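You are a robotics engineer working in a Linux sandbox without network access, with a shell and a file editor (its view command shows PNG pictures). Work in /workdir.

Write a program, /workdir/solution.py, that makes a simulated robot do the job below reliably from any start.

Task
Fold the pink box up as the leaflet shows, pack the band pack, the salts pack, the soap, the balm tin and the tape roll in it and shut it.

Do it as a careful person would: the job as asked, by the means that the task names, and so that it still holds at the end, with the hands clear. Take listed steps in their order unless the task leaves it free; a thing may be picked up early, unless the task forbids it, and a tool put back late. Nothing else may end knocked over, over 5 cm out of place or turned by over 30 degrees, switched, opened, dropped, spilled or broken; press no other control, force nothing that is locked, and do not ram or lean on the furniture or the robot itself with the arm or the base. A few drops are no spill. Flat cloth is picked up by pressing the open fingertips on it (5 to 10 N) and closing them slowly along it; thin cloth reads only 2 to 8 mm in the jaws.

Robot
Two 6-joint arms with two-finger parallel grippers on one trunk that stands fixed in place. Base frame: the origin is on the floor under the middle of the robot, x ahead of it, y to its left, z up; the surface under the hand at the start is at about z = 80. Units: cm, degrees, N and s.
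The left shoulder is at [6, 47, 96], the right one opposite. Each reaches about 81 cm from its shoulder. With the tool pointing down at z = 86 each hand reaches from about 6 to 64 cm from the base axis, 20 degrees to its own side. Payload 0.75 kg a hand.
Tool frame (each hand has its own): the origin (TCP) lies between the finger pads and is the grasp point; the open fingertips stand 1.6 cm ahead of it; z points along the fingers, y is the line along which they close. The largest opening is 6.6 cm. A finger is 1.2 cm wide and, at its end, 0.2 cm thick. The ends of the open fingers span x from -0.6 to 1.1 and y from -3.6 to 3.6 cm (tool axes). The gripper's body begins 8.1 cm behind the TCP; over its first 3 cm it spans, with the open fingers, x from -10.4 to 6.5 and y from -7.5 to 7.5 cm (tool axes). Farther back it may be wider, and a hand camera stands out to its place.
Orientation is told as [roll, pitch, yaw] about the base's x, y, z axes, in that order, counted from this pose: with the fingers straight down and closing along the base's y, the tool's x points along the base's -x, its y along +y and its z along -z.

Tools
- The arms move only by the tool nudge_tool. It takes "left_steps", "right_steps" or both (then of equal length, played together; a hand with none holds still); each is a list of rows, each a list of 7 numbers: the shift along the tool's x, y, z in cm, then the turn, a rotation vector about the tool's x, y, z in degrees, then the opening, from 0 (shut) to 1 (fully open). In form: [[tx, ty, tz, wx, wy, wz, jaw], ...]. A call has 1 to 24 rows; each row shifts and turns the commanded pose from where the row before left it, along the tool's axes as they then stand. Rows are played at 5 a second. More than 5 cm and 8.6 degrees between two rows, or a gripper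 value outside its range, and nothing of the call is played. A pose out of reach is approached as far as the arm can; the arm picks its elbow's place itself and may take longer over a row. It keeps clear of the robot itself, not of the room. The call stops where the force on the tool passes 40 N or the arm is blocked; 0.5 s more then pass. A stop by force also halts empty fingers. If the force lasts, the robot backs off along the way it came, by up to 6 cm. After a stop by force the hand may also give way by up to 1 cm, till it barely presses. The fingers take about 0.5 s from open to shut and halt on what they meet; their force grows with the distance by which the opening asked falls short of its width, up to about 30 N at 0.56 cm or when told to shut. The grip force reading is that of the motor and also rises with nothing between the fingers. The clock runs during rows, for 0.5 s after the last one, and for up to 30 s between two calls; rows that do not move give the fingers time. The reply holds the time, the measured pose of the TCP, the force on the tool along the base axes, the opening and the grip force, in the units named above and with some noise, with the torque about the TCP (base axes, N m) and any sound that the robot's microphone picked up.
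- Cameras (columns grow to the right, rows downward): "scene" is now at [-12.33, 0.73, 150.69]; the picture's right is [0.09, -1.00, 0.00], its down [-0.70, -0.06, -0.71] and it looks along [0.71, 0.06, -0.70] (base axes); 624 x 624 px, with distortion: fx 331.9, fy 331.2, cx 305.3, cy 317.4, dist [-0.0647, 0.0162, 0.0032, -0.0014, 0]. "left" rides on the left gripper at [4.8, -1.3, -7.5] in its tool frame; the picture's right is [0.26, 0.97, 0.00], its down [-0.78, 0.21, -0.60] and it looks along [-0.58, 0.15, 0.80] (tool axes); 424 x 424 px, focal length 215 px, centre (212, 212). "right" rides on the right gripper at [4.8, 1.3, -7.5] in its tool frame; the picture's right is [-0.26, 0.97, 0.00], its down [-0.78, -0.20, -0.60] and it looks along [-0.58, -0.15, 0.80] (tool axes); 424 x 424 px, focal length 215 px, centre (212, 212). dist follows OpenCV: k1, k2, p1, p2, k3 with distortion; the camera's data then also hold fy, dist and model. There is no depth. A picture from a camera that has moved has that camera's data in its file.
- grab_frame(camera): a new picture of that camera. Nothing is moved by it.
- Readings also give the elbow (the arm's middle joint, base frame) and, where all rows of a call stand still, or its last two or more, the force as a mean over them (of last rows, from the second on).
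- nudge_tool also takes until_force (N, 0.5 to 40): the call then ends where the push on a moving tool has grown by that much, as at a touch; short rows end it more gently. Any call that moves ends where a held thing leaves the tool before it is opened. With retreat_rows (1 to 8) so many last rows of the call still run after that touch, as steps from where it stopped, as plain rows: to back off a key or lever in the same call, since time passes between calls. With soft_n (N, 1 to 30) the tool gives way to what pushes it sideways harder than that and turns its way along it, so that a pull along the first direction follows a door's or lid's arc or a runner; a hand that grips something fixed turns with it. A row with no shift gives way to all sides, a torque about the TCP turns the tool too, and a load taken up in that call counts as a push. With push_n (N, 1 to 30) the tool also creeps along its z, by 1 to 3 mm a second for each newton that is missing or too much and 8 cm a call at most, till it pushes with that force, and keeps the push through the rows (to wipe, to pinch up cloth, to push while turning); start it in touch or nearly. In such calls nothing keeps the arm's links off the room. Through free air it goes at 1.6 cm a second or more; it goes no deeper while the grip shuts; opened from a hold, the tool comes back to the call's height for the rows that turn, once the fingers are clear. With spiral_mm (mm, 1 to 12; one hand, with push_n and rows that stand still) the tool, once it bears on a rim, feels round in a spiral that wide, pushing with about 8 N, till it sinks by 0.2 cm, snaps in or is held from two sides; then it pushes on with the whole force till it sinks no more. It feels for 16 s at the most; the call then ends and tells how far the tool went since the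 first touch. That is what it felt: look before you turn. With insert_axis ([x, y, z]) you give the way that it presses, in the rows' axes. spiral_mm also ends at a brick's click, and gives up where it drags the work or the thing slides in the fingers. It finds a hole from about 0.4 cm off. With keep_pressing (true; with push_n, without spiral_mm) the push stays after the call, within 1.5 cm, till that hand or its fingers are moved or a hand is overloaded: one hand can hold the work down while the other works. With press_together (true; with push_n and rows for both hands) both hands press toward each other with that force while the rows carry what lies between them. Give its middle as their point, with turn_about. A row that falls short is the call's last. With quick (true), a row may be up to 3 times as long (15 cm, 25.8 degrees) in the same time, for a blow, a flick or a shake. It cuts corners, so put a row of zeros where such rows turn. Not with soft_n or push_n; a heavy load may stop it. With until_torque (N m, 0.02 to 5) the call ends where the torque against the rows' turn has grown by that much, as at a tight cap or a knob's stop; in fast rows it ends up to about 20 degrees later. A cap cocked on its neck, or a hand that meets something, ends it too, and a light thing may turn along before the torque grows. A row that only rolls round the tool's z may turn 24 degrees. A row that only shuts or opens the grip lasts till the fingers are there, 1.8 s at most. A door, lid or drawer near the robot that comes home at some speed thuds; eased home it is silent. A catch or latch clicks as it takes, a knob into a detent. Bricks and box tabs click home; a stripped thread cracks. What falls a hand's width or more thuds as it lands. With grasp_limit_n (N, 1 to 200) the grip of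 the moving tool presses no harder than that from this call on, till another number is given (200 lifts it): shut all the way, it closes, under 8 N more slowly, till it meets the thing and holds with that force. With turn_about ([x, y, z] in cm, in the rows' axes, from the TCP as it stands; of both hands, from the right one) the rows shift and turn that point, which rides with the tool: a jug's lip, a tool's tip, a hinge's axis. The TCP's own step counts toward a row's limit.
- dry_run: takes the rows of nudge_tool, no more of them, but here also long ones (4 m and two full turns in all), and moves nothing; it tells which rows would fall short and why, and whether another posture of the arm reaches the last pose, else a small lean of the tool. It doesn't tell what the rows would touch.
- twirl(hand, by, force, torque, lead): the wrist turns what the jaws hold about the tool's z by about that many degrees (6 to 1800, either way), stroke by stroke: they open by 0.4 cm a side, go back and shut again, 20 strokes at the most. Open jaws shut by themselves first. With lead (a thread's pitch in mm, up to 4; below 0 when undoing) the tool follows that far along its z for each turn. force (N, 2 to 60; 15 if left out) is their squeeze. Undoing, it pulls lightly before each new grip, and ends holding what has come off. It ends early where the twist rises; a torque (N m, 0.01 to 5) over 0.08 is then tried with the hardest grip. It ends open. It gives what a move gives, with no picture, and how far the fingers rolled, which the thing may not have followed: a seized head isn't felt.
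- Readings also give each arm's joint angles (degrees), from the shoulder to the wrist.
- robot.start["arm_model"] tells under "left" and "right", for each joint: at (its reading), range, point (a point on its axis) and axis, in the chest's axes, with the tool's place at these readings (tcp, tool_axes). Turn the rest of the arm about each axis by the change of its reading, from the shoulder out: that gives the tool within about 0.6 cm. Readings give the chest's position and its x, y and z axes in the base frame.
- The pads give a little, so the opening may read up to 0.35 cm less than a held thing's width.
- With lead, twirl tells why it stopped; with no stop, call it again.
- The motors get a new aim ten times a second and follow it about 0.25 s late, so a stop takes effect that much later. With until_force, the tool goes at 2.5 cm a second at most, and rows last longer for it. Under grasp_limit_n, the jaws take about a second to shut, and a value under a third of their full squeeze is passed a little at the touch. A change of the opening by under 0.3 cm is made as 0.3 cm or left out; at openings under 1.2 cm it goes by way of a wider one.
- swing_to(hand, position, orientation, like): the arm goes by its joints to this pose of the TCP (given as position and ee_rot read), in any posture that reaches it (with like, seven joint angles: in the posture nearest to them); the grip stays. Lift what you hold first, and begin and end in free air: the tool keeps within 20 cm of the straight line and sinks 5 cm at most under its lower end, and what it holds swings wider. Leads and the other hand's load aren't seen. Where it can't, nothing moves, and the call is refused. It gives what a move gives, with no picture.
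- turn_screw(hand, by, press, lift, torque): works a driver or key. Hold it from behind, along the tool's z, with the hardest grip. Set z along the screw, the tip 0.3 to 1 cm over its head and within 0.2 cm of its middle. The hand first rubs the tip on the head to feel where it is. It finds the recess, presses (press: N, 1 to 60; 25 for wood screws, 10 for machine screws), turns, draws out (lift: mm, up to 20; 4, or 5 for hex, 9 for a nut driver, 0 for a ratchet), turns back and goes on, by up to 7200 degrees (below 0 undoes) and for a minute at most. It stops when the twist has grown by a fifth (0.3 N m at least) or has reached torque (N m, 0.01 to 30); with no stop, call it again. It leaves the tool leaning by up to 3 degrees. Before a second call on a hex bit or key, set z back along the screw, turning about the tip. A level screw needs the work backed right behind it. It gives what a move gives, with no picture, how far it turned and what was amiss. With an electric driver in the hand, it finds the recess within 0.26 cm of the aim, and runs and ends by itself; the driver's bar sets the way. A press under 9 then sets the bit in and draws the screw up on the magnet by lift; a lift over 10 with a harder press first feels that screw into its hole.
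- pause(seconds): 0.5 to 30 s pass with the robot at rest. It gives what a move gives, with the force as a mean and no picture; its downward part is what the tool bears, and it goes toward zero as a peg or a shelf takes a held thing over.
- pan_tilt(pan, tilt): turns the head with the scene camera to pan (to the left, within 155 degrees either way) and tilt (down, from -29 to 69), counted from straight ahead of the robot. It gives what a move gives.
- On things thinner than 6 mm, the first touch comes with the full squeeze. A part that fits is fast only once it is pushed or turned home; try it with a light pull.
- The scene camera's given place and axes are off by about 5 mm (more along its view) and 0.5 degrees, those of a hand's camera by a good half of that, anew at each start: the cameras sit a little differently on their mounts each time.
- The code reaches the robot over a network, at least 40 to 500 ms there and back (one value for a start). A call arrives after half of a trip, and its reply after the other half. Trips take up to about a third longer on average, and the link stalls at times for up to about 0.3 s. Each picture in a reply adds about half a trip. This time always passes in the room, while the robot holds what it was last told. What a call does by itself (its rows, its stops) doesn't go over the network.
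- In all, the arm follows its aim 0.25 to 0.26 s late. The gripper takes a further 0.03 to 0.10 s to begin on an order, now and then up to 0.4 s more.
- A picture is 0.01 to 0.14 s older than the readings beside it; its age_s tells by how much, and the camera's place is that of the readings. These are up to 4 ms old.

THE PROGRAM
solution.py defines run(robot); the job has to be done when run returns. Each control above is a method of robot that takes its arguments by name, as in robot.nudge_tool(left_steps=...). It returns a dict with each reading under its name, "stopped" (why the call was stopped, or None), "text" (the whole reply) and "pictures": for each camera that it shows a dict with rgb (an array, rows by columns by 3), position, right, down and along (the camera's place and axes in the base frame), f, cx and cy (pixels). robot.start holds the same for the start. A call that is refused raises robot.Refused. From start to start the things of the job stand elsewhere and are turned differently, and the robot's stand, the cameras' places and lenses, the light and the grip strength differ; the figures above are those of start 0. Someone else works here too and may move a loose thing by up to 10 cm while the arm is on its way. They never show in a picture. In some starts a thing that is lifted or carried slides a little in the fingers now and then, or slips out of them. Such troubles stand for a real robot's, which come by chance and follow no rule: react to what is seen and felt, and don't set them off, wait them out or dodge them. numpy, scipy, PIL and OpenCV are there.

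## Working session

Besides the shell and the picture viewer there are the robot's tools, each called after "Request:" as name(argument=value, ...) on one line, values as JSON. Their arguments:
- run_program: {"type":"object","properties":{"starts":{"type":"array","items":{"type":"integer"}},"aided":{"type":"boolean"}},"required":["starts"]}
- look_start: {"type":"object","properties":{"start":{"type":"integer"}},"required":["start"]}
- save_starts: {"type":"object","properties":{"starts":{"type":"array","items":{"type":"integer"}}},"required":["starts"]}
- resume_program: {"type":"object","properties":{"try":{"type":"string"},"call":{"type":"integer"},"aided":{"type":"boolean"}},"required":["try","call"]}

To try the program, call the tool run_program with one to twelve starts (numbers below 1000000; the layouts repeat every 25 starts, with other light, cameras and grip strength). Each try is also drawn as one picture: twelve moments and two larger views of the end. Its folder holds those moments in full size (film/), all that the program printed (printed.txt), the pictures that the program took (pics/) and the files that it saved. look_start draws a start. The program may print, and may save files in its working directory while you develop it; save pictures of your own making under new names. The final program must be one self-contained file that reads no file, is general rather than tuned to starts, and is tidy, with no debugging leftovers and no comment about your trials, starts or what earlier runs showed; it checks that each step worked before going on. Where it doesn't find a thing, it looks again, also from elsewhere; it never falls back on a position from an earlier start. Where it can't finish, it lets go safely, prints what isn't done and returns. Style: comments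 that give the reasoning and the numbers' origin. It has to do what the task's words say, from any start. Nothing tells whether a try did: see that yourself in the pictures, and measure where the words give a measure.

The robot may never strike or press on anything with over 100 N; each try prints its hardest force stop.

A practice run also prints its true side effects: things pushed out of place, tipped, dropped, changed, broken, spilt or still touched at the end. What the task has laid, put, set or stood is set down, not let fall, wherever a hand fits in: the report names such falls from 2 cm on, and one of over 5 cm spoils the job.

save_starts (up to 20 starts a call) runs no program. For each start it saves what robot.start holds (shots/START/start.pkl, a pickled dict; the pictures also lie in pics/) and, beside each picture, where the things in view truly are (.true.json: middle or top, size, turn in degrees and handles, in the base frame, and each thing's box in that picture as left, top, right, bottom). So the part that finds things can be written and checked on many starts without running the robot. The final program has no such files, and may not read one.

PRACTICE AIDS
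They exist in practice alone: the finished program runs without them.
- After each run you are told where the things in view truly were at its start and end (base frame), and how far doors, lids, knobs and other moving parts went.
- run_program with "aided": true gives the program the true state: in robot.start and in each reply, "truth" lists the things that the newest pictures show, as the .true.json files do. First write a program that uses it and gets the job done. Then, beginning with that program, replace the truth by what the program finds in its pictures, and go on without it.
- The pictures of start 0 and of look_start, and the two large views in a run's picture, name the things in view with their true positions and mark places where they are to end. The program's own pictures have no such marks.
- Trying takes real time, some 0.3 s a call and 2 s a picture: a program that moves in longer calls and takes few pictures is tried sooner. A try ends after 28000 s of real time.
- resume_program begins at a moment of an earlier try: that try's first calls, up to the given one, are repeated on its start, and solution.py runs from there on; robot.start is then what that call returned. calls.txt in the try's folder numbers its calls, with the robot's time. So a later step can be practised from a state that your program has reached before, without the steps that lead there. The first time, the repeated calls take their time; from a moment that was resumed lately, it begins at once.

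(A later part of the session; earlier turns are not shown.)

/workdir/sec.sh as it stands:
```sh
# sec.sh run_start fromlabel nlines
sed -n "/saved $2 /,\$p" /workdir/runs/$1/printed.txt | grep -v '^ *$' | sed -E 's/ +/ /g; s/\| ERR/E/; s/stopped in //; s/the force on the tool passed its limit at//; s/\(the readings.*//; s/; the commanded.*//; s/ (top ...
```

```bash
cd /workdir && cat src/57_lid.py src/58_main.py src/60_run.py src/dev_job.py src/x20.py mk.sh final.py
```

```text
    # ------------------------------------------------------------ shutting

    def chock(self, y, z):
        """The right hand's open fingertips, as a stop before the front wall."""
        for lean in (40, 44, 48, 52):
            # The gripper's body sinks as the hand leans.
            pose = Pose(self.box.at(LID_GRASP, FRONT_Y, 2.8 + 0.12 * (lean - 40)),
                        self.box.R @ turn(Z, 90) @ turn(Y, -lean) @ DOWN, OPEN)
            if self.right.ease([pose]) > 2:
                break
        return pose.but(self.box.R @ vec(0, y, z))

    def look_at_lid(self, hinges):
        high = LidPoses.corner(self.box.angle["back"], self.box.angle["lid"])[1] + 13
        self.left.travel(LidPoses(self.box).section.pose(12, max(15, high), 0, OPEN), CLEAR)
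        self.look(self.left, hinges)
        return [self.box.angle[name] for name in ("back", "lid", "flap")]

    def raise_back(self):
        """Swing the lid up by its flap, along the arc that bends the back wall's crease.

        A fresh crease is stiff till it yields, and soft from then on. The one that yields
        first takes the whole bend, and pushing the lid over works only if that is this one.
        An arc 2 mm too tight would buckle the lid's crease, while one too wide just lifts
        the box's back a little, and then the goods' weight decides for the right crease.
        """
        arm, at, flap = self.left, LidPoses(self.box), self.box.angle["flap"]
        back, lid = self.box.angle["back"], self.box.angle["lid"]
        arm.travel(at.holding(back, lid, flap, 4.0, 6.5), CLEAR)
        arm.move(at.holding(back, lid, flap, 4.0), speed=6)
        arm.move(at.holding(back, lid, flap), rest=3, grasp_limit_n=12)
        self.trace("flap held")
        arc = [(6, 6), (12, 10)] + [(b, 10) for b in range(20, 71, 10)]
        path = [at.holding(b, l, flap).but(self.box.R @ vec(0, 1 - b / 70, np.interp(b, (0, 20, 70), (0, 1.1, 0.6))))
                for b, l in [(back, lid)] + arc if b >= back]
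        if arm.move(*path, speed=5):
            arm.wait(8)
            self.trace("back up")
            arm.move(*[at.holding(b, l, flap).but(0.4 * Z) for b, l in ((58, 6), (48, 3), (40, 0))], speed=8)
        arm.grip(4.0)
        arm.move(arm.goal.but(-5 * arm.goal.R[:, 2]))

    def push_over(self):
        """Push the back wall up and the lid down, tuck the flap in and press the lid home."""
        arm, at = self.left, LidPoses(self.box)
        back, lid = self.box.angle["back"], self.box.angle["lid"]

        def behind(b, l, **place):
            return at.pushing(b, l, max(-70, b + l - 160), **place)

        arm.travel(behind(back, lid, inset=-5, off=2.5), TABLE + 20)
        arm.move(behind(back, lid, off=1.2), speed=8)
        # The back wall goes first: its crease is the softer, and the push has more leverage on it.
        way = [(b, l) for b, l in ((40, 13), (55, 17), (70, 22), (80, 32)) if b + l > back + lid]
        done = arm.move(*[behind(b, l) for b, l in way + [(86, 42)]], speed=7)
        self.trace("over")
        self.right.move(self.chock(-4, 1.2))
        self.right.travel(PARKED, TABLE + 6)
        # To pass the front wall the flap must be bent in by 98 degrees. That is done while the
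        # lid is steep, with both fingertips sliding toward the crease, so that the light box
        # is pushed down and not away. Beyond 100 degrees the pinch holds by friction alone.
        done = done and arm.move(*[at.tucking(*step) for step in (
            (38, self.box.angle["flap"] - 8, 3.3, 3.1), (39, 75, 3.2, 3.0), (41, 90, 3.05, 2.8),
            (44, 105, 2.9, 2.55), (48, 118, 2.75, 2.4), (58, 118, 2.75, 2.4), (68, 118, 2.75, 2.4),
            (77, 114, 2.75, 2.4))], speed=3, rest=2)
        self.trace("tucked")
        # A flap or wing that has landed on a wall keeps the hand from getting down.
        if done and arm.pose().tip[2] < arm.goal.tip[2] + 0.7:
            arm.move(at.pushing(90, 82, 12, 4.0, 2.75), at.pushing(90, 88, -8, 5.5, 2.75),
                     at.pushing(90, 90, -10, 5.5, 2.75), speed=2)
            self.trace("down")
            # Held for a while, the creases lose some of the spring that the flap has to bear.
            arm.move(arm.goal.but(press=4), rest=3)
            arm.wait(10)
            self.trace("pressed")
        arm.move(arm.goal.but(1.5 * Z, press=0), arm.goal.but(5 * Z, press=0, gap=OPEN), speed=3)
        arm.move(arm.goal.but(14 * Z))

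    def is_shut(self):
        """The rim of the open box looks much like a shut lid, but the goods give it away."""
        views = self.view(), self.view(self.left)
        if any(good.find(view, within=5) for good in self.goods for view in views):
            self.look(self.left, {"back": (0, 92), "lid": (0, 90), "flap": (0, 110)})
            return False
        self.box.angle.update(back=90, lid=90, flap=88)
        self.look(self.left, {"lid": (60, 92)})
        return self.box.angle["lid"] > 84

    def shut(self):
        right = self.right
        self.look_at_lid({"flap": (10, 100)})
        right.travel(self.chock(-5, 6.2), TABLE + 9)
        self.look(right)
        right.move(self.chock(-1.8, 0))
        right.settle(0.2, 2)
        right.move(self.chock(-0.3, 0), speed=3)
        if self.look_at_lid({})[0] < 18:
            self.raise_back()
            self.box.angle.update(back=27, lid=0)
            if self.look_at_lid({"back": (0, 50), "lid": (0, 50)})[0] < 12:
                raise Trouble("the back wall does not stay up")
        self.push_over()
        if not self.is_shut():
            raise Trouble("the lid does not stay down")


    # ------------------------------------------------------------ the whole job

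    def let_go(self):
        """Open both hands where they are, and draw them clear."""
        for arm in (self.right, self.left):
            try:
                if arm.goal.tip[2] < TABLE + 22:
                    slack = arm.goal.but(0.5 * Z, gap=min(OPEN, arm.width + 1.5), press=0.0, squeeze=0.0)
                    arm.move(slack, speed=3, rest=2)
                    arm.move(slack.but(-7 * slack.R[:, 2]), speed=6)
                arm.grip(OPEN)
                if arm is self.right:
                    arm.travel(PARKED, TABLE + 14)
            except (Trouble, self.robot.Refused) as trouble:
                print("Letting go: %s." % trouble)

    def bring(self, x, y):
        """Set the box square at a place, unless it is there. That also rights its near side."""
        for attempt in range(2):
            off = max(abs(self.box.p[0] - x) / 1.2, abs(self.box.p[1] - y) / 1.5, abs(self.box.yaw) / 4)
            if off > 1 or attempt == 0 and self.box.angle["side-"] < 84 and not self.locked:
                self.place(x, y, 0)

    def first_side(self, x, y):
        """The near side goes first, as it makes a handle to move the blank by."""
        tilts = range(-3, 58, 10)
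        section = self.across("side-", *self.grasp_for("side-", tilts))
        # The strokes shove the blank some 3 cm away from the robot.
        if self.left.ease([section.pinning(4.5, t, 6, 0) for t in tilts]) < 0 or self.box.p[0] < x - 3:
            self.drag(x, y, self.box.yaw)
        self.fold("side-", 86, 150, 10)

    def steps(self, x, y):
        """The job in the leaflet's order: what is to be done, where the box has to be, and how.

        Far panels are in reach only with the box at x = 39.5. Near ones have to lie on the
        bench, which is sure to reach as near as the blank did. The box is kept to the left
        while its front wall lies flat by the tray, and then comes within the right arm's reach.
        """
        far, near, left, right = 39.5, np.clip(x, 39.5, 44.5), max(22, y + 1.5), max(22, y - 9.5)
        return [
            ("fold up the near side", None, lambda: self.first_side(near, left)),
            ("fold up the far side", (far, left), lambda: self.fold("side+", 86, 150, 10)),
            ("fold in the far ears", (far, left), lambda: [self.fold_ear(e + " ear+", 62) for e in ("front", "back")]),
            ("fold in the near ears", (near, left), lambda: [self.fold_ear(e + " ear-", 62) for e in ("front", "back")]),
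            ("crease the front wall's top", (far, left), lambda: self.fold("inner", 68, 160)),
            ("fold up the front wall", (far, left), lambda: (self.fold("front", 38, 88), self.straighten("side+"))),
            ("roll the front wall over", (far, right), self.roll_front),
            ("square the far back ear", (far, right), lambda: self.fold_ear("back ear+", 86)),
            ("fold up the far wing", (far, right), lambda: self.fold("wing+", 93, 172, 8)),
            ("fold up the flap", (far, right), lambda: self.fold("flap", 58, 125, 3)),
            ("square the near back ear", (near, right), lambda: self.fold_ear("back ear-", 86)),
            ("fold up the near wing", (near, right), lambda: self.fold("wing-", 93, 172, 8)),
            ("pack the goods", (far + 0.5, right), self.pack_all),
            ("shut the lid", None, self.shut)]

    def persist(self, what, place, action):
        """Do a step, and begin it anew if it goes wrong."""
        for _ in range(5):
            try:
                if place:
                    self.bring(*place)
                action()
                return True
            except (Trouble, self.robot.Refused) as trouble:
                print("Trying to %s: %s." % (what, trouble))
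                self.let_go()
        return False


def run(robot):
    job = Job(robot)
    undone = ["fold, pack and shut the box"]
    try:
        job.find_box()
        steps = job.steps(*job.box.p[:2])
        undone = [what for what, _, _ in steps]
        for step in steps:
            if not job.persist(*step):
                break
            undone.pop(0)
    except (Trouble, robot.Refused) as trouble:
        print("Giving up: %s." % trouble)
    print("Not done: %s." % "; ".join(undone) if undone else "The box is folded, packed and shut.")
class Counted:
    def __init__(s, robot, n=0): s._r = robot; s.n = n; s.start = robot.start; s.Refused = robot.Refused; s.last = robot.start
    def __getattr__(s, k):
        f = getattr(s._r, k)
        def g(**kw):
            r = f(**kw); s.n += 1; s.last = r
            if r.get('stopped'): print('   STOP', s.n, r['stopped'][:110])
            for l in r['text'].split('\n'):
                if re.search('click|thud|sound|heard|crack|microphone', l) and not l.startswith('truth'): print('   SOUND', s.n, l[:150])
            if 'out of reach' in r['text']: print('   REACH', s.n)
            return r
        return g
def packpic(p): return dict(p, rgb=cv2.imencode('.png', p['rgb'])[1])
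import sys
KEEP = ('adrift', 'sighted', 'clicks', 'command', 'q_command', 'learnt', 'twist', 'offset', 'mount', 'q')
class Dev(Job):
    def __init__(s, robot):
        super().__init__(Counted(robot)); s.ims = []; s.log = []; s.moves = []; s.verbose = False
        for a in (s.left, s.right):
            def mv(*p, _a=a, _m=a.move, **k):
                q0, was = _a.q, _a.adrift
                r = _m(*p, **k)
                s.moves.append(dict(arm=_a.name, n=s.robot.n, by=sys._getframe(1).f_code.co_name, qc=_a.q_command, q=_a.q, q0=q0, want=_a.solve(_a.goal, _a.q)[0], learnt=_a.learnt.copy(), band=_a.band(_a.q), press=_a.goal.press, k=k, ok=r, adrift=was or _a.adrift, err=_a.pose().tip - _a.goal.tip, F=_a.reply[_a.name + '_force']))
                if s.verbose: s.trace('mv%d P%.0f lead%s' % (s.robot.n, _a.goal.press, np.degrees(_a.q_command - _a.q).round(1)), _a)
                return r
            a.move = mv
            def fc(_a=a, _f=a.find_command):
                _a.errors = np.zeros((2, 6)); _f(); print('   sync', _a.name[0], np.degrees(np.mean(_a.errors, 0)).round(1), (np.degrees(_a.errors[0] - _a.errors[1]) / 2).round(1))
            a.find_command = fc
    def save(s, label):
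        st = dict(n=s.robot.n, extra={k: getattr(s, k) for k in ('home', 'head', 'locked', 'handover') if hasattr(s, k)}, goods=[(g.p, g.yaw) for g in getattr(s, 'goods', [])], box=(s.box.p, s.box.R, s.box.angle), arms=[({k: getattr(a, k) for k in KEEP}, vars(a.goal), a.reply['text'] and {k: v for k, v in a.reply.items() if k != 'pictures'}) for a in (s.left, s.right)])
        pickle.dump(st, open('state_%s.pkl' % label, 'wb')); print('== saved', label, 'call', s.robot.n, 't', s.left.reply['time_s'])
    def load(s):
        import glob
        def far(f):
            try:
                r = max((a[2] for a in pickle.load(open(f, 'rb'))['arms']), key=lambda r: r['time_s'])
                return abs(r['time_s'] - s.robot.start['time_s']) / 20 + sum(np.abs(np.subtract(r[k], s.robot.start[k])).sum() for k in ('left_position', 'right_position'))
            except Exception: return 1e9
        f = min(glob.glob('/workdir/runs/*/state_*.pkl'), key=far); st = pickle.load(open(f, 'rb')); print('loaded', f, far(f))
        vars(s).update(st.get('extra', {})); s.robot.n = st['n']; s.box = Box(0, 0, 0); s.box.p, s.box.R, s.box.angle = st['box']
        for a, (d, g, reply) in zip((s.left, s.right), st['arms']):
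            a.take(reply); vars(a).update(d); a.goal = Pose(**g)
        label = f.split('state_')[1][:-4]
        if label == 'packed':
            s.goods = make_goods()
            for g in s.goods: g.p = s.box.at(*g.slot, CARD)
        return label
    def view(s, arm=None):
        v = super().view(arm); r = s.robot.last
        v.raw = r['pictures'][arm.name if arm else 'scene']; v.tr = true_angles(r); v.tb = true_box(r)
        v.cal = (arm.twist, arm.offset, arm.mount) if arm else s.head
        if arm and hasattr(s, 'goods'): s.ims.append(draw(v, None, 1.0, str(s.robot.n)))
        return v
    def looked(s, arm, scene, close, box, hinges, good):
        tr, tb = dict(scene.tr, **close.tr), scene.tb or close.tb
        s.log.append(dict(n=s.robot.n, pic=packpic(close.raw), scene=packpic(scene.raw), known=tr, reply={k: x for k, x in arm.reply.items() if k != 'pictures'}, arm=arm.name, cal=close.cal, head=scene.cal, spreads=(scene.spread, close.spread), p=s.box.p, R=s.box.R, before=dict(s.box.angle), tb=tb, hinges=hinges))
        print('look' if good else 'BADLOOK', s.robot.n, arm.name[0], 's%d/%d h%d/%d' % (scene.found, scene.shown, close.found, close.shown), 'box', box.p[:2].round(1), '%.1f' % box.yaw, '(%s)' % (tb and (box.p[:2] - tb[0][:2]).round(1)),
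              ' '.join('%s=%.0f' % (h, box.angle[h]) for h in list(hinges)[::-1 if len(hinges) > 1 and 'back ear' not in list(hinges)[-1] or len(hinges) == 2 else 1]), '| ERR' * bool(tr), brief({h: box.angle[h] - a for h, a in tr.items()}, 6))
        s.ims.append(draw(close, box, 1.0, str(s.robot.n)))
    def snap(s, cam='scene'):
        r = s.robot.grab_frame(camera=cam); pic = r['pictures'][cam]; im = pic['rgb'][..., ::-1].copy()
        if cam == 'scene':
            u = np.clip(View(pic).project(s.box.at(0, 4, 3)).astype(int), 106, 624 - 106)
            im = cv2.resize(im[u[1] - 106:u[1] + 106, u[0] - 106:u[0] + 106], None, fx=2, fy=2, interpolation=cv2.INTER_CUBIC)
        s.ims.append(im); print('snap', true_box(r), brief(true_angles(r)))
    def trace(s, text, arm=None):
        arm = arm or s.left; r = arm.reply; p, g = arm.pose(), arm.goal
        print('  ', text, 'err', (s.box.R.T @ (p.tip - g.tip)).round(1), 'w%.1f/%.1f' % (arm.width, g.gap), 'gf', r[arm.name + '_finger_force'], 'F', np.round(r[arm.name + '_force']).astype(int), (true_box(r) or [[0]])[0][:2], brief({k: v for k, v in true_angles(r).items() if abs(v - s.box.angle[k]) > 2}, 0))
    def end(s, n=4):
        ims = s.ims[-12:]
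        while len(ims) % n: ims.append(ims[0] * 0)
        if ims: cv2.imwrite('sheet.png', np.vstack([np.hstack(ims[i:i + n]) for i in range(0, len(ims), n)]))
        pickle.dump(s.log, open('log.pkl', 'wb')); pickle.dump(s.moves, open('moves.pkl', 'wb'))
        print(' ' * 2500)
def run(robot):
    J = Dev(robot)
    try: script(J)
    except Exception:
        import traceback; print(traceback.format_exc()[-900:])
    finally: J.end()
STEPS = ['side-', 'side+', 'ears+', 'ears-', 'inner', 'front', 'roll', 'be+', 'wing+', 'flap', 'be-', 'wing-', 'packed', 'shut']
def script(J):
    first = 0
    if J.robot.start['time_s'] > 1: first = STEPS.index(J.load()) + 1
    else:
        J.find_box(); J.home = J.box.p[:2].copy()
    for label, step in list(zip(STEPS, J.steps(*J.home)))[first:STEPS.index(TO) + 1]:
        if not J.persist(*step):
            print('FAILED', label); J.snap(); return
        J.save(label)
    J.snap(); print('DONE')
cd /workdir; cat src/[0-5]*.py src/dbg.py src/dev_job.py src/$1.py > solution.py; echo "TO = '${2:-shut}'" >> solution.py; python3 -m py_compile solution.py
import glob,re,py_compile
s=''.join(open(f).read() for f in sorted(glob.glob('/workdir/src/[0-6]*.py')))
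s=re.sub(r'(?m)^ *self\.(trace|looked)\(.*\n','',s)
s=re.sub(r'\n{4,}','\n\n\n',s)
open('/workdir/solution.py','w').write(s); py_compile.compile('/workdir/solution.py',doraise=True); print(s.count('\n'),'lines')
```

```bash
cd /workdir && sed -n 128,150p src/50_job.py; cat src/55_pack.py; cat t_d2.py; cat t_rep.py
```

```text
            # The jaws close till the outer finger has the edge, and tell where it lies.
            before, pinned = arm.pose(), arm.goal.but(press=steady + 4)
            done = arm.move(pinned, pinned.but(squeeze=OPEN - steps[0][2] + 1.4), rest=4, grasp_limit_n=12)
            now = arm.pose()
            slid = (now.tip - before.tip) @ section.out + (before.gap - now.gap) / 2
            spare = now.gap - steps[0][2]
            self.trace("pinch tilt %.1f slid %.2f spare %.2f dz %.2f" % (tilt, slid, spare, section.origin[2] - TABLE))
            section.origin += section.out * ((now.tip - section.origin) @ section.out - now.gap / 2 + inset)
            if done:
                arm.goal = section.pinning(inset, tilt, now.gap, pinned.press, 1.0)
            if flat and spare + max(0.0, slid) < -1.0:
                # The outer fingertip went over the card.
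                knack["dip"] -= 0.8
                steps = []
            elif start > 20 and spare < -1.0:
                # The edge slides on the finger already, and the panel has risen.
                start = math.degrees(math.acos(cos(start) + (spare + 0.3) / length))
                steps, spare = stroke_path(length, inset, start, end, tilt, 53, True), 0.0
        if done and steps:
            # While the edge is locked on the finger the jaws keep their force; once it slides,
            # they have to close in step with the arm.
            path = [section.pinning(inset, t, gap + (0 if sliding else spare), np.interp(t, (22, 40), (firm, steady)),
                                    0.1 if sliding else 0.7 if angle - t > 28 else 1.2)


    # ------------------------------------------------------------ packing

    def search(self, good):
        """Look for a thing with the head, and then with each hand from above the bench."""
        self.left.travel(Pose(self.box.at(-2, 10, 16), self.box.R @ DOWN, OPEN), CLEAR)
        if good.find(self.view()):
            return
        for arm, y in ((self.left, 6), (self.right, -14), (self.right, -28)):
            for x in (32, 44):
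                arm.travel(Pose([x, y, TABLE + 16], DOWN, OPEN), TABLE + 16)
                seen = good.find(self.view(arm))
                if seen or x == 44 and arm is self.right:
                    self.right.travel(PARKED, TABLE + 16)
                if seen:
                    return
            self.left.travel(Pose(self.box.at(-2, 10, 16), self.box.R @ DOWN, OPEN), CLEAR)
        raise Trouble("the %s is nowhere to be seen" % good.name)

    @staticmethod
    def way_to_hold(arm, good, place, steepest, skew):
        """Side and least lean with which the arm gets at a thing, and also at a place for it.

        The hand may be turned toward the shoulder by skew; the jaws then turn the thing square.
        """
        home = bearing(arm.chain.shoulder - good.p)
        off = 0.0 if good.round else wrap(good.yaw - home, 180)
        side = home + off - np.clip(off, -skew, skew)
        for lean in range(0, steepest + 1, 5):
            for s in (side, side + 180)[:2 if lean == 0 else 1]:
                poses = good.held(good.p, s, lean), good.held(*place, lean)
                if all(arm.ease([pose.but(3 * Z), pose], elbow=33) > 0 for pose in poses):
                    return s, lean
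        return None

    def pick(self, arm, good, side, lean):
        """Take a thing up, unless it is not where it was last seen."""
        pose = good.held(good.p, side, lean, OPEN)
        arm.travel(pose.but(-6.5 * pose.R[:, 2]), CLEAR)
        before, yaw = good.p, good.yaw
        if not good.find(self.view(arm), within=14):
            good.p = None
            return False
        turned = 0.0 if good.round else wrap(good.yaw - yaw, 180)
        self.trace("found %s %s %.0f m%.2f side %.0f lean %d" % (good.name, good.p, good.yaw, good.misfit, side, lean), arm)
        if np.linalg.norm((good.p - before)[:2]) > 3 or abs(turned) > 15:
            return False
        pose = good.held(good.p, side + turned, lean, min(OPEN, good.size[1] + 1.8))
        arm.move(pose.but(-3.2 * pose.R[:, 2]), speed=8)
        arm.settle(0.15, 2)
        if arm.move(pose, speed=5):
            # Far out, the arm may sink a centimetre past its aim.
            arm.settle(0.35, 3, free=False)
            self.trace("around", arm)
            arm.move(pose.but(gap=0), rest=6, grasp_limit_n=GENTLE)
            self.trace("gripped", arm)
            if self.holds(arm, good):
                return True
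        arm.grip(pose.gap)
        arm.move(arm.goal.but(-7 * pose.R[:, 2]))
        return False

    @staticmethod
    def holds(arm, good):
        return abs(arm.width - good.size[1] + 0.1) < 0.55 and arm.reply[arm.name + "_finger_force"] > 2.5

    def put(self, arm, good, p, side, lean):
        """Set down what the hand holds. It is pushed a millimetre home, so that it cannot drop."""
        pose = good.held(p, side, lean)
        if not (arm.move(pose.but(CARRY * Z), pose.but(1.2 * Z), speed=8, carrying=True) and self.holds(arm, good)):
            raise Trouble("the %s slipped out" % good.name)
        arm.settle(0.2, 1, free=False)
        arm.move(pose.but(-0.1 * Z), speed=4, rest=2)
        self.trace("down", arm)
        arm.move(arm.goal.but(gap=good.size[1] + 0.8), rest=2)
        arm.move(arm.goal.but(-3.5 * pose.R[:, 2]), arm.goal.but(-8.5 * pose.R[:, 2]))
        arm.grip(OPEN)
        good.p, good.yaw = p, side

    def is_in(self, good):
        """Whether a thing lies in the box, clear of where the wings and the flap will come."""
        if good.p is None:
            return False
        corners = (good.corners(good.size) @ turn(Z, good.yaw).T + good.p - self.box.p) @ self.box.R
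        return np.abs(corners[:, 0]).max() < 9.7 and -6.3 < corners[:, 1].min() and corners[:, 1].max() < 7.6

    def stow(self, good, lean):
        """Carry what the left hand holds to its slot."""
        arm = self.left
        # A flatter hand would meet the near wall, so the thing may come down on an edge first.
        upright = min(lean, 25 if good.slot[0] < -5 else 30)

        def slot():
            return self.box.at(*good.slot, CARD + good.size[0] / 2 * sin(lean - upright)), self.box.yaw + 180

        arm.travel(good.held(*slot(), upright).but((CARRY + 2) * Z), TABLE + CARRY + 1, 18, True)
        self.look(arm)
        self.put(arm, good, *slot(), upright)
        if not good.find(self.view(arm), within=4):
            good.p = None
        self.trace("packed %s %s" % (self.is_in(good), good.p is not None and (good.p - self.box.p) @ self.box.R))

    def pack(self, good):
        """What the left hand cannot reach, the right one brings to the bench before the box."""
        left, right = self.left, self.right
        for _ in range(8):
            if good.p is None:
                self.search(good)
            if self.is_in(good):
                return
            slot, spot = (self.box.at(*good.slot, CARD), self.box.yaw + 180), (self.handover, -110.0)
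            choices = [(left, slot, 30, 0), (right, spot, 35, 0), (left, slot, 40, 22), (right, spot, 45, 22)]
            if self.handover[1] > self.box.at(0, FRONT_Y)[1] - 6:
                del choices[1]      # there is little room between the tray and the box
            for arm, *choice in choices:
                way = self.way_to_hold(arm, good, *choice)
                if way:
                    break
            else:
                raise Trouble("the %s is out of reach" % good.name)
            if arm is left:
                if self.pick(left, good, *way):
                    self.stow(good, way[1])
                continue
            left.travel(Pose(self.box.at(-2, 6, 16), self.box.R @ DOWN, OPEN), CLEAR)
            if self.pick(right, good, *way):
                right.travel(good.held(*spot, way[1]).but(CARRY * Z), TABLE + CARRY, 18, True)
                self.put(right, good, *spot, way[1])
            right.travel(PARKED, TABLE + 14)
        raise Trouble("the %s could not be packed" % good.name)

    def pack_all(self):
        self.goods = make_goods()
        self.left.travel(Pose(self.box.at(-2, 10, 16), self.box.R @ DOWN, OPEN), CLEAR)
        view = self.view()
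        for good in self.goods:
            if not good.find(view):
                self.search(good)
            self.trace("seen %s %s %.0f" % (good.name, good.p, good.yaw))
        places = np.array([good.p for good in self.goods])
        if self.handover is None:
            # The tray ends within 7 cm of the goods' middles.
            y = min(max(2, places[:, 1].max() + 11), self.box.at(0, FRONT_Y)[1] - 5)
            self.handover = vec(max(36, places[:, 0].min() + 2), y, TABLE)
        for good in self.goods:
            self.pack(good)
__name__='x'; exec(open('t_delta.py').read())
def strokes(d):
    M=pickle.load(open(d+'/moves.pkl','rb')); S=[]; cur=None; P=[]
    for l in open(d+'/printed.txt'):
        m=re.match(r'look (\d+).*\) ([a-z +-]+)=',l)
        if m: cur=m.group(2); n=int(m.group(1))
        m=re.search(r'stroke (\d+)>(\d+) press (\S+) err \[([^]]*)\] w(\S+)/(\S+) gf (\S+) F \[([^]]*)\]',l)
        if m:
            e=np.array(m.group(4).split(),float); w,g=float(m.group(5)),float(m.group(6))
            ms=[x for x in M if x['n']>n and x['by']=='stroke' and x['press']>8][:4]
            end=[x for x in ms if x['k'].get('speed')==6.5]
            if e.any() and end and abs(w-g)<.6: S.append((cur,ms[0]['q'],[x for x in end if x['n']<=end[0]['n']+2][-1]['q'],e[2]+(g-w)/2*.7))
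    return S
if 1:
  allr=[]
  for d in sorted(glob.glob('runs/079_*')):
    A,L=looks(d,'left'); Js=[jac(A,l[1]) for l in L]
    M=np.vstack([np.vstack([np.c_[Jp,np.eye(3)]/0.3,np.c_[Jr,np.zeros((3,3))]/np.radians(.4)]) for Jp,Jr in Js]); y=np.concatenate([np.r_[l[3]/0.3,l[2]/np.radians(.4)] for l in L])
    x=np.linalg.solve(M.T@M+np.diag([1/np.radians(4)**2]*6+[1/.5**2]*3),M.T@y)[:6]
    E={}
    for name,q0,q1,e in strokes(d):
        E.setdefault(name,[]).append((e,-((jac(A,q1)[0]-jac(A,q0)[0])@x)[2]))
    print(d[-3:],' '.join('%s %+.1f/%+.1f'%(k,*np.median(v,0)) for k,v in E.items()))
# replay looks of a new-format log; the model before each look is the logged one
from lk import *
def views(e):
    J,arm=setup(e)
    scene=View(unpack(e['scene'])); close=View(unpack(e['pic']),arm); scene.spread,close.spread=e['spreads']
    if e['head']: scene.given=scene.p,scene.R=e['head']; scene.pivot=scene.p
    box=Box(0,0,0); box.p,box.R,box.angle=e['p'].copy(),e['R'].copy(),dict(e['before'])
    return scene,close,box
def crop(scene,box,k=2):
    im=draw(scene,box,k); u=(np.clip(scene.project(box.at(0,4,3)).astype(int),120,624-120))*k
    return im[u[1]-240:u[1]+240,u[0]-240:u[0]+240]
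if __name__=='__main__':
    ims=[]
    for e in entries(sys.argv[1]):
        if str(e['n']) in sys.argv[2:]:
            scene,close,box=views(e); box=survey(scene,close,box,e['hinges'])
            print(e['n'],e['tb'],box.p,box.yaw,scene.found,scene.shown,close.found,close.shown,brief(e['known']),'|',brief({h:box.angle[h]-a for h,a in e['known'].items()},5))
            ims+=[crop(scene,box),draw(close,box,480/424,str(e['n']))]
    tile(ims,4 if len(ims)>2 else 2)
```

```bash
cd /workdir && for s in 104 106 112 107 110; do echo "## $s"; sh sec.sh 079_start$s packed 22 | cut -c1-230; done
```

```text
## 104
look 828 l s258/285 h68/74 box [40.4 21.2] -1.4 ([-0.2 -0.1]) flap=66 E 
look 831 r s271/291 h112/142 box [40.5 21.3] -1.1 ([-0.1 -0. ]) E
look 838 l s201/224 h69/77 box [40.5 21.5] -1.5 ([-0.1 -0.1]) E
 flap held err [ 0.2 -0. -0. ] w2.2/0.0 gf 0.0 F [-8 -3 2] [40.6, 21.6] wing+=103
 back up err [-0.1 -0.1 0. ] w0.3/0.0 gf 13.4 F [-8 10 -3] [41.0, 21.6] flap=63 lid=10 wing+=103
look 850 l s205/226 h77/86 box [41.1 21.6] -1.9 ([ 0.1 -0. ]) lid=-1 back=30 E
 STOP 853 row 20 (left hand):  56 N 
 over err [0. 0. 0.] w6.6/6.6 gf 0.9 F [2 1 1] [41.9, 20.2] flap=56 lid=-7
 tucked err [0. 0. 0.] w6.6/6.6 gf 0.9 F [2 1 1] [41.9, 20.2] flap=56 lid=-7
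 sync l [ 0.6 -0.4 -0.2 -0.8 -0.3 -0.1] [-0. 0.1 0. -0.1 -0.1 -0.1]
look 863 l s154/203 h90/119 box [41.9 19.5] 0.2 ([-0. -0.1]) flap=77 lid=87 back=93 E flap=21 lid=98 back=62
Trying to shut the lid: the lid does not stay down.
look 869 l s164/203 h16/20 box [41.8 19.5] 0.8 ([-0.1 -0.1]) flap=80 E flap=23 lid=98 back=61
look 872 r s166/202 h62/80 box [41.8 19.5] 0.5 ([-0.1 -0.1]) E flap=23 lid=98
look 879 l s106/143 h16/20 box [41.8 19.5] 0.9 ([-0.1 -0.1]) E flap=23 lid=98
Trying to shut the lid: a pose is out of the left arm's reach.
look 889 l s183/224 h16/20 box [41.8 19.5] 0.7 ([-0.1 -0.1]) flap=68 E flap=11 lid=99 back=61
look 892 r s133/173 h60/84 box [41.8 19.6] 0.7 ([-0.1 -0. ]) E flap=11 lid=100
BADLOOK 899 l s114/153 h14/19 box [41.8 19.5] 0.9 ([-0.1 -0.1]) E flap=11 lid=100
look 902 l s89/134 h18/20 box [41.8 19.5] 0.6 ([-0.1 -0.1]) E flap=11 lid=100
Trying to shut the lid: a pose is out of the left arm's reach.
## 106
look 823 l s267/281 h88/90 box [40.4 20.8] -0.1 ([-0.1 -0.1]) flap=65 E 
look 826 r s266/281 h129/160 box [40.3 20.9] -0.4 ([-0.2 0. ]) E
look 833 l s209/228 h79/80 box [40.4 20.9] -0.1 ([-0.1 0. ]) E
 flap held err [-0.4 -0.6 -0.2] w2.1/0.0 gf 0.0 F [-1 -1 -6] [40.5, 20.9]
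 back up err [-0.3 -0.3 -0.3] w0.2/0.0 gf 14.1 F [-9 11 -3] [40.8, 20.9] flap=62 lid=10
look 845 l s212/230 h72/88 box [40.7 20.9] -0.4 ([-0.1 0. ]) lid=0 back=30 E
 STOP 848 row 21 (left hand):  45 N 
 over err [0. 0. 0.] w6.6/6.6 gf 0.3 F [4 1 4] [42.2, 19.0] flap=62 lid=-5 side-=91 back=91
 tucked err [0. 0. 0.] w6.6/6.6 gf 0.3 F [4 1 4] [42.2, 19.0] flap=62 lid=-5 side-=91 back=91
 sync l [ 0.6 -0.1 -0.6 -0.8 -0.2 0.4] [-0.2 0.2 -0.3 0. 0. -0.1]
look 858 l s182/204 h144/164 box [41.9 18.1] 0.7 ([-0.2 -0.1]) flap=80 lid=89 back=91 E flap=18 lid=101 back=58
Trying to shut the lid: the lid does not stay down.
look 864 l s179/206 h18/19 box [42. 18.1] 0.8 ([-0.1 -0.1]) flap=75 E flap=12 lid=101 back=59
look 867 r s151/179 h70/93 box [42. 18.1] 0.7 ([-0.1 -0.1]) E flap=12 lid=102
look 874 l s133/157 h15/20 box [42. 18.1] 0.7 ([-0.1 -0.1]) E flap=12 lid=101
Trying to shut the lid: a pose is out of the left arm's reach.
BADLOOK 884 l s178/202 h14/18 box [42. 18.1] 0.8 ([-0.1 -0.1]) flap=75 E flap=13 lid=101 back=59
BADLOOK 887 l s157/188 h13/21 box [42. 18.1] 0.7 ([-0.1 -0.1]) flap=76 E flap=13 lid=101 back=60
BADLOOK 890 l s158/189 h14/27 box [42. 18.] 0.6 ([-0.1 -0.2]) flap=76 E flap=13 lid=101 back=59
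look 893 l s157/188 h18/39 box [42. 18.] 0.7 ([-0.1 -0.2]) flap=87 E flap=25 lid=101 back=60
look 896 r s153/180 h56/75 box [42. 18.1] 0.8 ([-0.1 -0.1]) E flap=25
## 112
look 764 l s267/284 h73/78 box [39.6 21.2] 0.4 ([0. 0.3]) flap=74 E 
look 767 r s263/284 h170/208 box [39.6 21.2] 0.3 ([-0. 0.3]) E
look 774 l s230/250 h82/90 box [39.6 22.2] -0.5 ([0. 0.3]) E
 flap held err [-0. -0.1 -0.1] w1.6/0.0 gf 0.1 F [ 6 2 -4] [39.6, 21.9]
 back up err [-0.1 -0.1 0. ] w0.2/0.0 gf 13.4 F [-6 8 -2] [39.9, 22.0] flap=69 lid=10
look 786 l s229/251 h80/99 box [39.9 22.3] -1.3 ([-0. 0.4]) lid=2 back=30 E
 STOP 789 row 20 (left hand):  48 N 
 over err [0. 0. 0.] w6.6/6.6 gf 0.5 F [3 1 1] [40.9, 20.4] flap=67 lid=-6 back=91
 tucked err [0. 0. 0.] w6.6/6.6 gf 0.5 F [3 1 1] [40.9, 20.4] flap=67 lid=-6 back=91
 sync l [ 0.7 -0.3 -0.5 -0.9 -0.3 0.4] [-0.1 0.1 -0.3 -0.1 0.4 -0.1]
look 799 l s196/225 h121/142 box [40.9 19.6] 2.6 ([0. 0.2]) flap=80 lid=89 back=91 E flap=13 lid=98
Trying to shut the lid: the lid does not stay down.
BADLOOK 805 l s185/215 h13/25 box [40.9 19.6] 2.7 ([-0. 0.2]) flap=87 E flap=20 lid=98 back=60
look 808 l s179/213 h23/33 box [40.8 19.6] 2.6 ([-0.1 0.2]) flap=87 E flap=20 lid=98 back=60
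look 811 r s182/214 h92/123 box [40.9 19.7] 2.8 ([-0. 0.3]) E flap=20 lid=99 back=60
BADLOOK 818 l s155/193 h13/28 box [40.9 19.7] 2.7 ([-0. 0.3]) E flap=20 lid=99
look 821 l s157/194 h16/33 box [40.9 19.7] 2.9 ([-0. 0.3]) E flap=20 lid=99
 STOP 822 row 16 (left hand):  40 N 
 REACH 822
Trying to shut the lid: the left arm was stopped on its way.
 STOP 826 row 5 (right hand):  40 N 
## 107
look 827 l s259/283 h64/73 box [40.8 23.1] 0.1 ([0.2 0.1]) flap=65 E 
look 830 r s260/284 h153/195 box [40.8 23.2] -0.1 ([0.2 0.2]) E top=-10 inner=11
look 837 l s195/220 h67/74 box [40.8 23.9] -0.6 ([0.2 0.1]) E top=-10
 flap held err [-0. -0.6 -0.4] w2.1/0.0 gf 0.1 F [ 9 3 -4] [40.6, 23.8] wing+=103
 back up err [ 0.2 0. -0. ] w0.2/0.0 gf 13.0 F [-2 5 3] [40.3, 23.9] flap=69 lid=13 wing+=103
look 849 l s197/216 h66/72 box [40.4 24. ] -0.6 ([0.1 0.1]) lid=1 back=28 E top=-10
 over err [0.8 1.7 1. ] w6.7/6.6 gf 1.9 F [-15 24 26] [40.7, 23.2] flap=60 lid=21
 tucked err [ 0.1 -0. -0.1] w3.0/3.1 gf 4.3 F [-8 12 3] [40.1, 21.2] flap=146 lid=80 back=87
 down err [0.1 0.1 0. ] w5.6/5.5 gf 0.0 F [ 8 -9 0] [40.1, 21.3] flap=91 lid=89 back=91
 pressed err [-0.1 0.2 -0.5] w5.6/5.5 gf 0.0 F [-7 7 3] [40.1, 21.3] flap=88 lid=92 back=90
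look 866 l s192/203 h53/72 box [40.5 21.9] -3.6 ([0.4 0.6]) lid=85 E top=-10 inner=10
== saved shut call 866 t 1701.3
snap ([40.1, 21.3, 80.1], -4.0, 0) lid=88 flap=90 front=89 wing-=103 side-=91 wing+=103 back=87 backE-=90
DONE
## 110
look 795 l s263/286 h75/76 box [40.8 21.9] 0.5 ([0.3 0.2]) flap=69 E 
look 798 r s259/286 h171/212 box [40.6 21.9] 0.3 ([0.1 0.2]) E
look 805 l s235/261 h83/84 box [40.8 22.8] 0.3 ([0.3 0.2]) E
 flap held err [ 0.1 -0.1 0.2] w2.1/0.0 gf 0.0 F [-5 -2 2] [40.5, 22.6]
 back up err [-0.1 -0.1 0.3] w0.2/0.0 gf 14.6 F [-4 5 -1] [40.5, 22.7] lid=11
look 817 l s236/248 h73/82 box [40.9 22.9] 0.4 ([0.4 0.2]) lid=1 back=28 E
 over err [-0. 0.2 0.1] w6.6/6.6 gf 0.0 F [-8 6 0] [40.6, 22.6] flap=65 lid=35 back=91
 tucked err [-0.2 -0.2 0.4] w2.9/3.1 gf 3.8 F [-8 12 2] [40.3, 22.5] flap=114 lid=77 back=91
 down err [-0.1 -0. 0.4] w5.5/5.5 gf 0.3 F [ 8 -7 -2] [40.3, 22.8] flap=88 lid=92 back=88
 pressed err [-0.1 0. 0.1] w5.5/5.5 gf 0.1 F [-5 4 2] [40.3, 22.8] flap=86 lid=93 back=88
look 834 l s210/227 h159/167 box [40.2 23. ] 0.7 ([-0.1 0.2]) lid=87 E lid=-6
== saved shut call 834 t 1484.9
snap ([40.3, 22.8, 80.1], 0.0, 0) lid=93 flap=86 front=89 wing-=103 side-=90 wing+=103 side+=89
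DONE
```

```bash
cd /workdir && ls runs/079_start104 runs/079_start104/film; ls runs/079_start104/pics | tail -30 | tr '\n' ' '; grep -n -E "^ *85[0-6]" runs/079_start104/calls.txt | cut -c1-600; grep -A3 "STOP 853" runs/079_start104/printed.txt
```

```text
runs/079_start104:
calls.txt
film
film.png
log.pkl
moves.pkl
pics
printed.txt
sheet.png
solution.py
state_be+.pkl
state_be-.pkl
state_ears+.pkl
state_ears-.pkl
state_flap.pkl
state_front.pkl
state_inner.pkl
state_packed.pkl
state_roll.pkl
state_side+.pkl
state_side-.pkl
state_wing+.pkl
state_wing-.pkl

runs/079_start104/film:
00_0s.png
01_600s.png
02_1015s.png
03_1254s.png
04_1387s.png
05_1516s.png
06_1633s.png
07_1721s.png
08_1747s.png
09_1770s.png
10_1803s.png
11_1819s.png
939_scene.json 939_scene.png 940_left.json 940_left.png 942_scene.json 942_scene.png 943_right.json 943_right.png 949_scene.json 949_scene.png 950_left.json 950_left.png 959_scene.json 959_scene.png 960_left.json 960_left.png 962_scene.json 962_scene.png 963_right.json 963_right.png 969_scene.json 969_scene.png 970_left.json 970_left.png 972_scene.json 972_scene.png 973_left.json 973_left.png 981_scene.json 981_scene.png 850:850 1673.2 s grab_frame
851:851 1678.9 s nudge_tool
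852:852 1680.7 s nudge_tool
853:853 1685.3 s nudge_tool
854:854 1686.5 s nudge_tool
855:855 1691.4 s nudge_tool
856:856 1693.8 s nudge_tool
   STOP 853 stopped in row 20 (left hand): the force on the tool passed its limit at 56 N (the readings are from after the
   over err [0. 0. 0.] w6.6/6.6 gf 0.9 F [2 1 1] [41.9, 20.2] flap=56 top=91 lid=-7
   tucked err [0. 0. 0.] w6.6/6.6 gf 0.9 F [2 1 1] [41.9, 20.2] flap=56 top=91 lid=-7
   sync l [ 0.6 -0.4 -0.2 -0.8 -0.3 -0.1] [-0.   0.1  0.  -0.1 -0.1 -0.1]
```

```bash
cd /workdir && ls runs/079_start104/pics | grep png | awk -F_ '$1>=845 && $1<=865' | tr '\n' ' '; grep "STOP 853" runs/079_start104/printed.txt; for s in 106 112 107 110 113 121; do ls runs/079_start$s/film | tr '\n' ' '; grep -E "^(84[5-9]|78[6-9]|85[0-3]|81[7-9]|820):" runs/079_start$s/calls.txt | cut -d' ' -f1,2 | tr '\n' ' '; echo; done
```

```text
845_scene.png 846_left.png 853_left.png 855_scene.png 856_left.png 858_scene.png 859_right.png 865_scene.png    STOP 853 stopped in row 20 (left hand): the force on the tool passed its limit at 56 N (the readings are from after the
00_0s.png 01_398s.png 02_737s.png 03_1050s.png 04_1150s.png 05_1397s.png 06_1534s.png 07_1602s.png 08_1626s.png 09_1653s.png 10_1680s.png 11_1703s.png 
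00_0s.png 01_406s.png 02_670s.png 03_914s.png 04_1030s.png 05_1147s.png 06_1397s.png 07_1489s.png 08_1504s.png 09_1536s.png 10_1575s.png 11_1600s.png 
00_0s.png 01_382s.png 02_727s.png 03_921s.png 04_1101s.png 05_1256s.png 06_1372s.png 07_1440s.png 08_1485s.png 09_1578s.png 10_1652s.png 11_1703s.png 
00_0s.png 01_192s.png 02_531s.png 03_656s.png 04_784s.png 05_985s.png 06_1027s.png 07_1122s.png 08_1190s.png 09_1387s.png 10_1486s.png 11_1486s.png 
00_0s.png 01_412s.png 02_641s.png 03_844s.png 04_942s.png 05_1068s.png 06_1148s.png 07_1228s.png 08_1300s.png 09_1363s.png 10_1400s.png 11_1450s.png 
00_0s.png 01_201s.png 02_574s.png 03_750s.png 04_894s.png 05_1012s.png 06_1102s.png 07_1177s.png 08_1297s.png 09_1443s.png 10_1535s.png 11_1536s.png 
plain arc (l=10) + right stop breaks BACK crease w/o tipping (run 051 'raised' 657: rest b24 l10; flap unbent to 84 as tilt lagged 15).
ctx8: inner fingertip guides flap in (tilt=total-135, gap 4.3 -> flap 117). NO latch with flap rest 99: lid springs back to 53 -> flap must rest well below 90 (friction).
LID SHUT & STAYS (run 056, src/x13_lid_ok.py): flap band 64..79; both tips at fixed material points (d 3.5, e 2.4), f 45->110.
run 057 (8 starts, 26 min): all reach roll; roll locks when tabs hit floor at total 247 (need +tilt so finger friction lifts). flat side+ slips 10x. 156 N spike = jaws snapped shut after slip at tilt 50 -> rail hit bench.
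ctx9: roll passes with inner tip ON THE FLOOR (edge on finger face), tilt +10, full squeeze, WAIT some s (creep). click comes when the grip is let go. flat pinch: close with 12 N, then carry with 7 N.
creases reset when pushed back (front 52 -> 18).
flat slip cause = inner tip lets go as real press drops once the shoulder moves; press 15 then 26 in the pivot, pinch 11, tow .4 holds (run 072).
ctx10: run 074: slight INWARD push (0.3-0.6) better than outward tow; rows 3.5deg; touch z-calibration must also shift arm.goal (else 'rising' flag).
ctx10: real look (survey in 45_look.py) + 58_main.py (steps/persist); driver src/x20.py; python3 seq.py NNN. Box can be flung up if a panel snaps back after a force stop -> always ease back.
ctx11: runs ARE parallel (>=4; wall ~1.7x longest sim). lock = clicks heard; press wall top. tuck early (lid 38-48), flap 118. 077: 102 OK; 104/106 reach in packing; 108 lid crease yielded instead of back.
```

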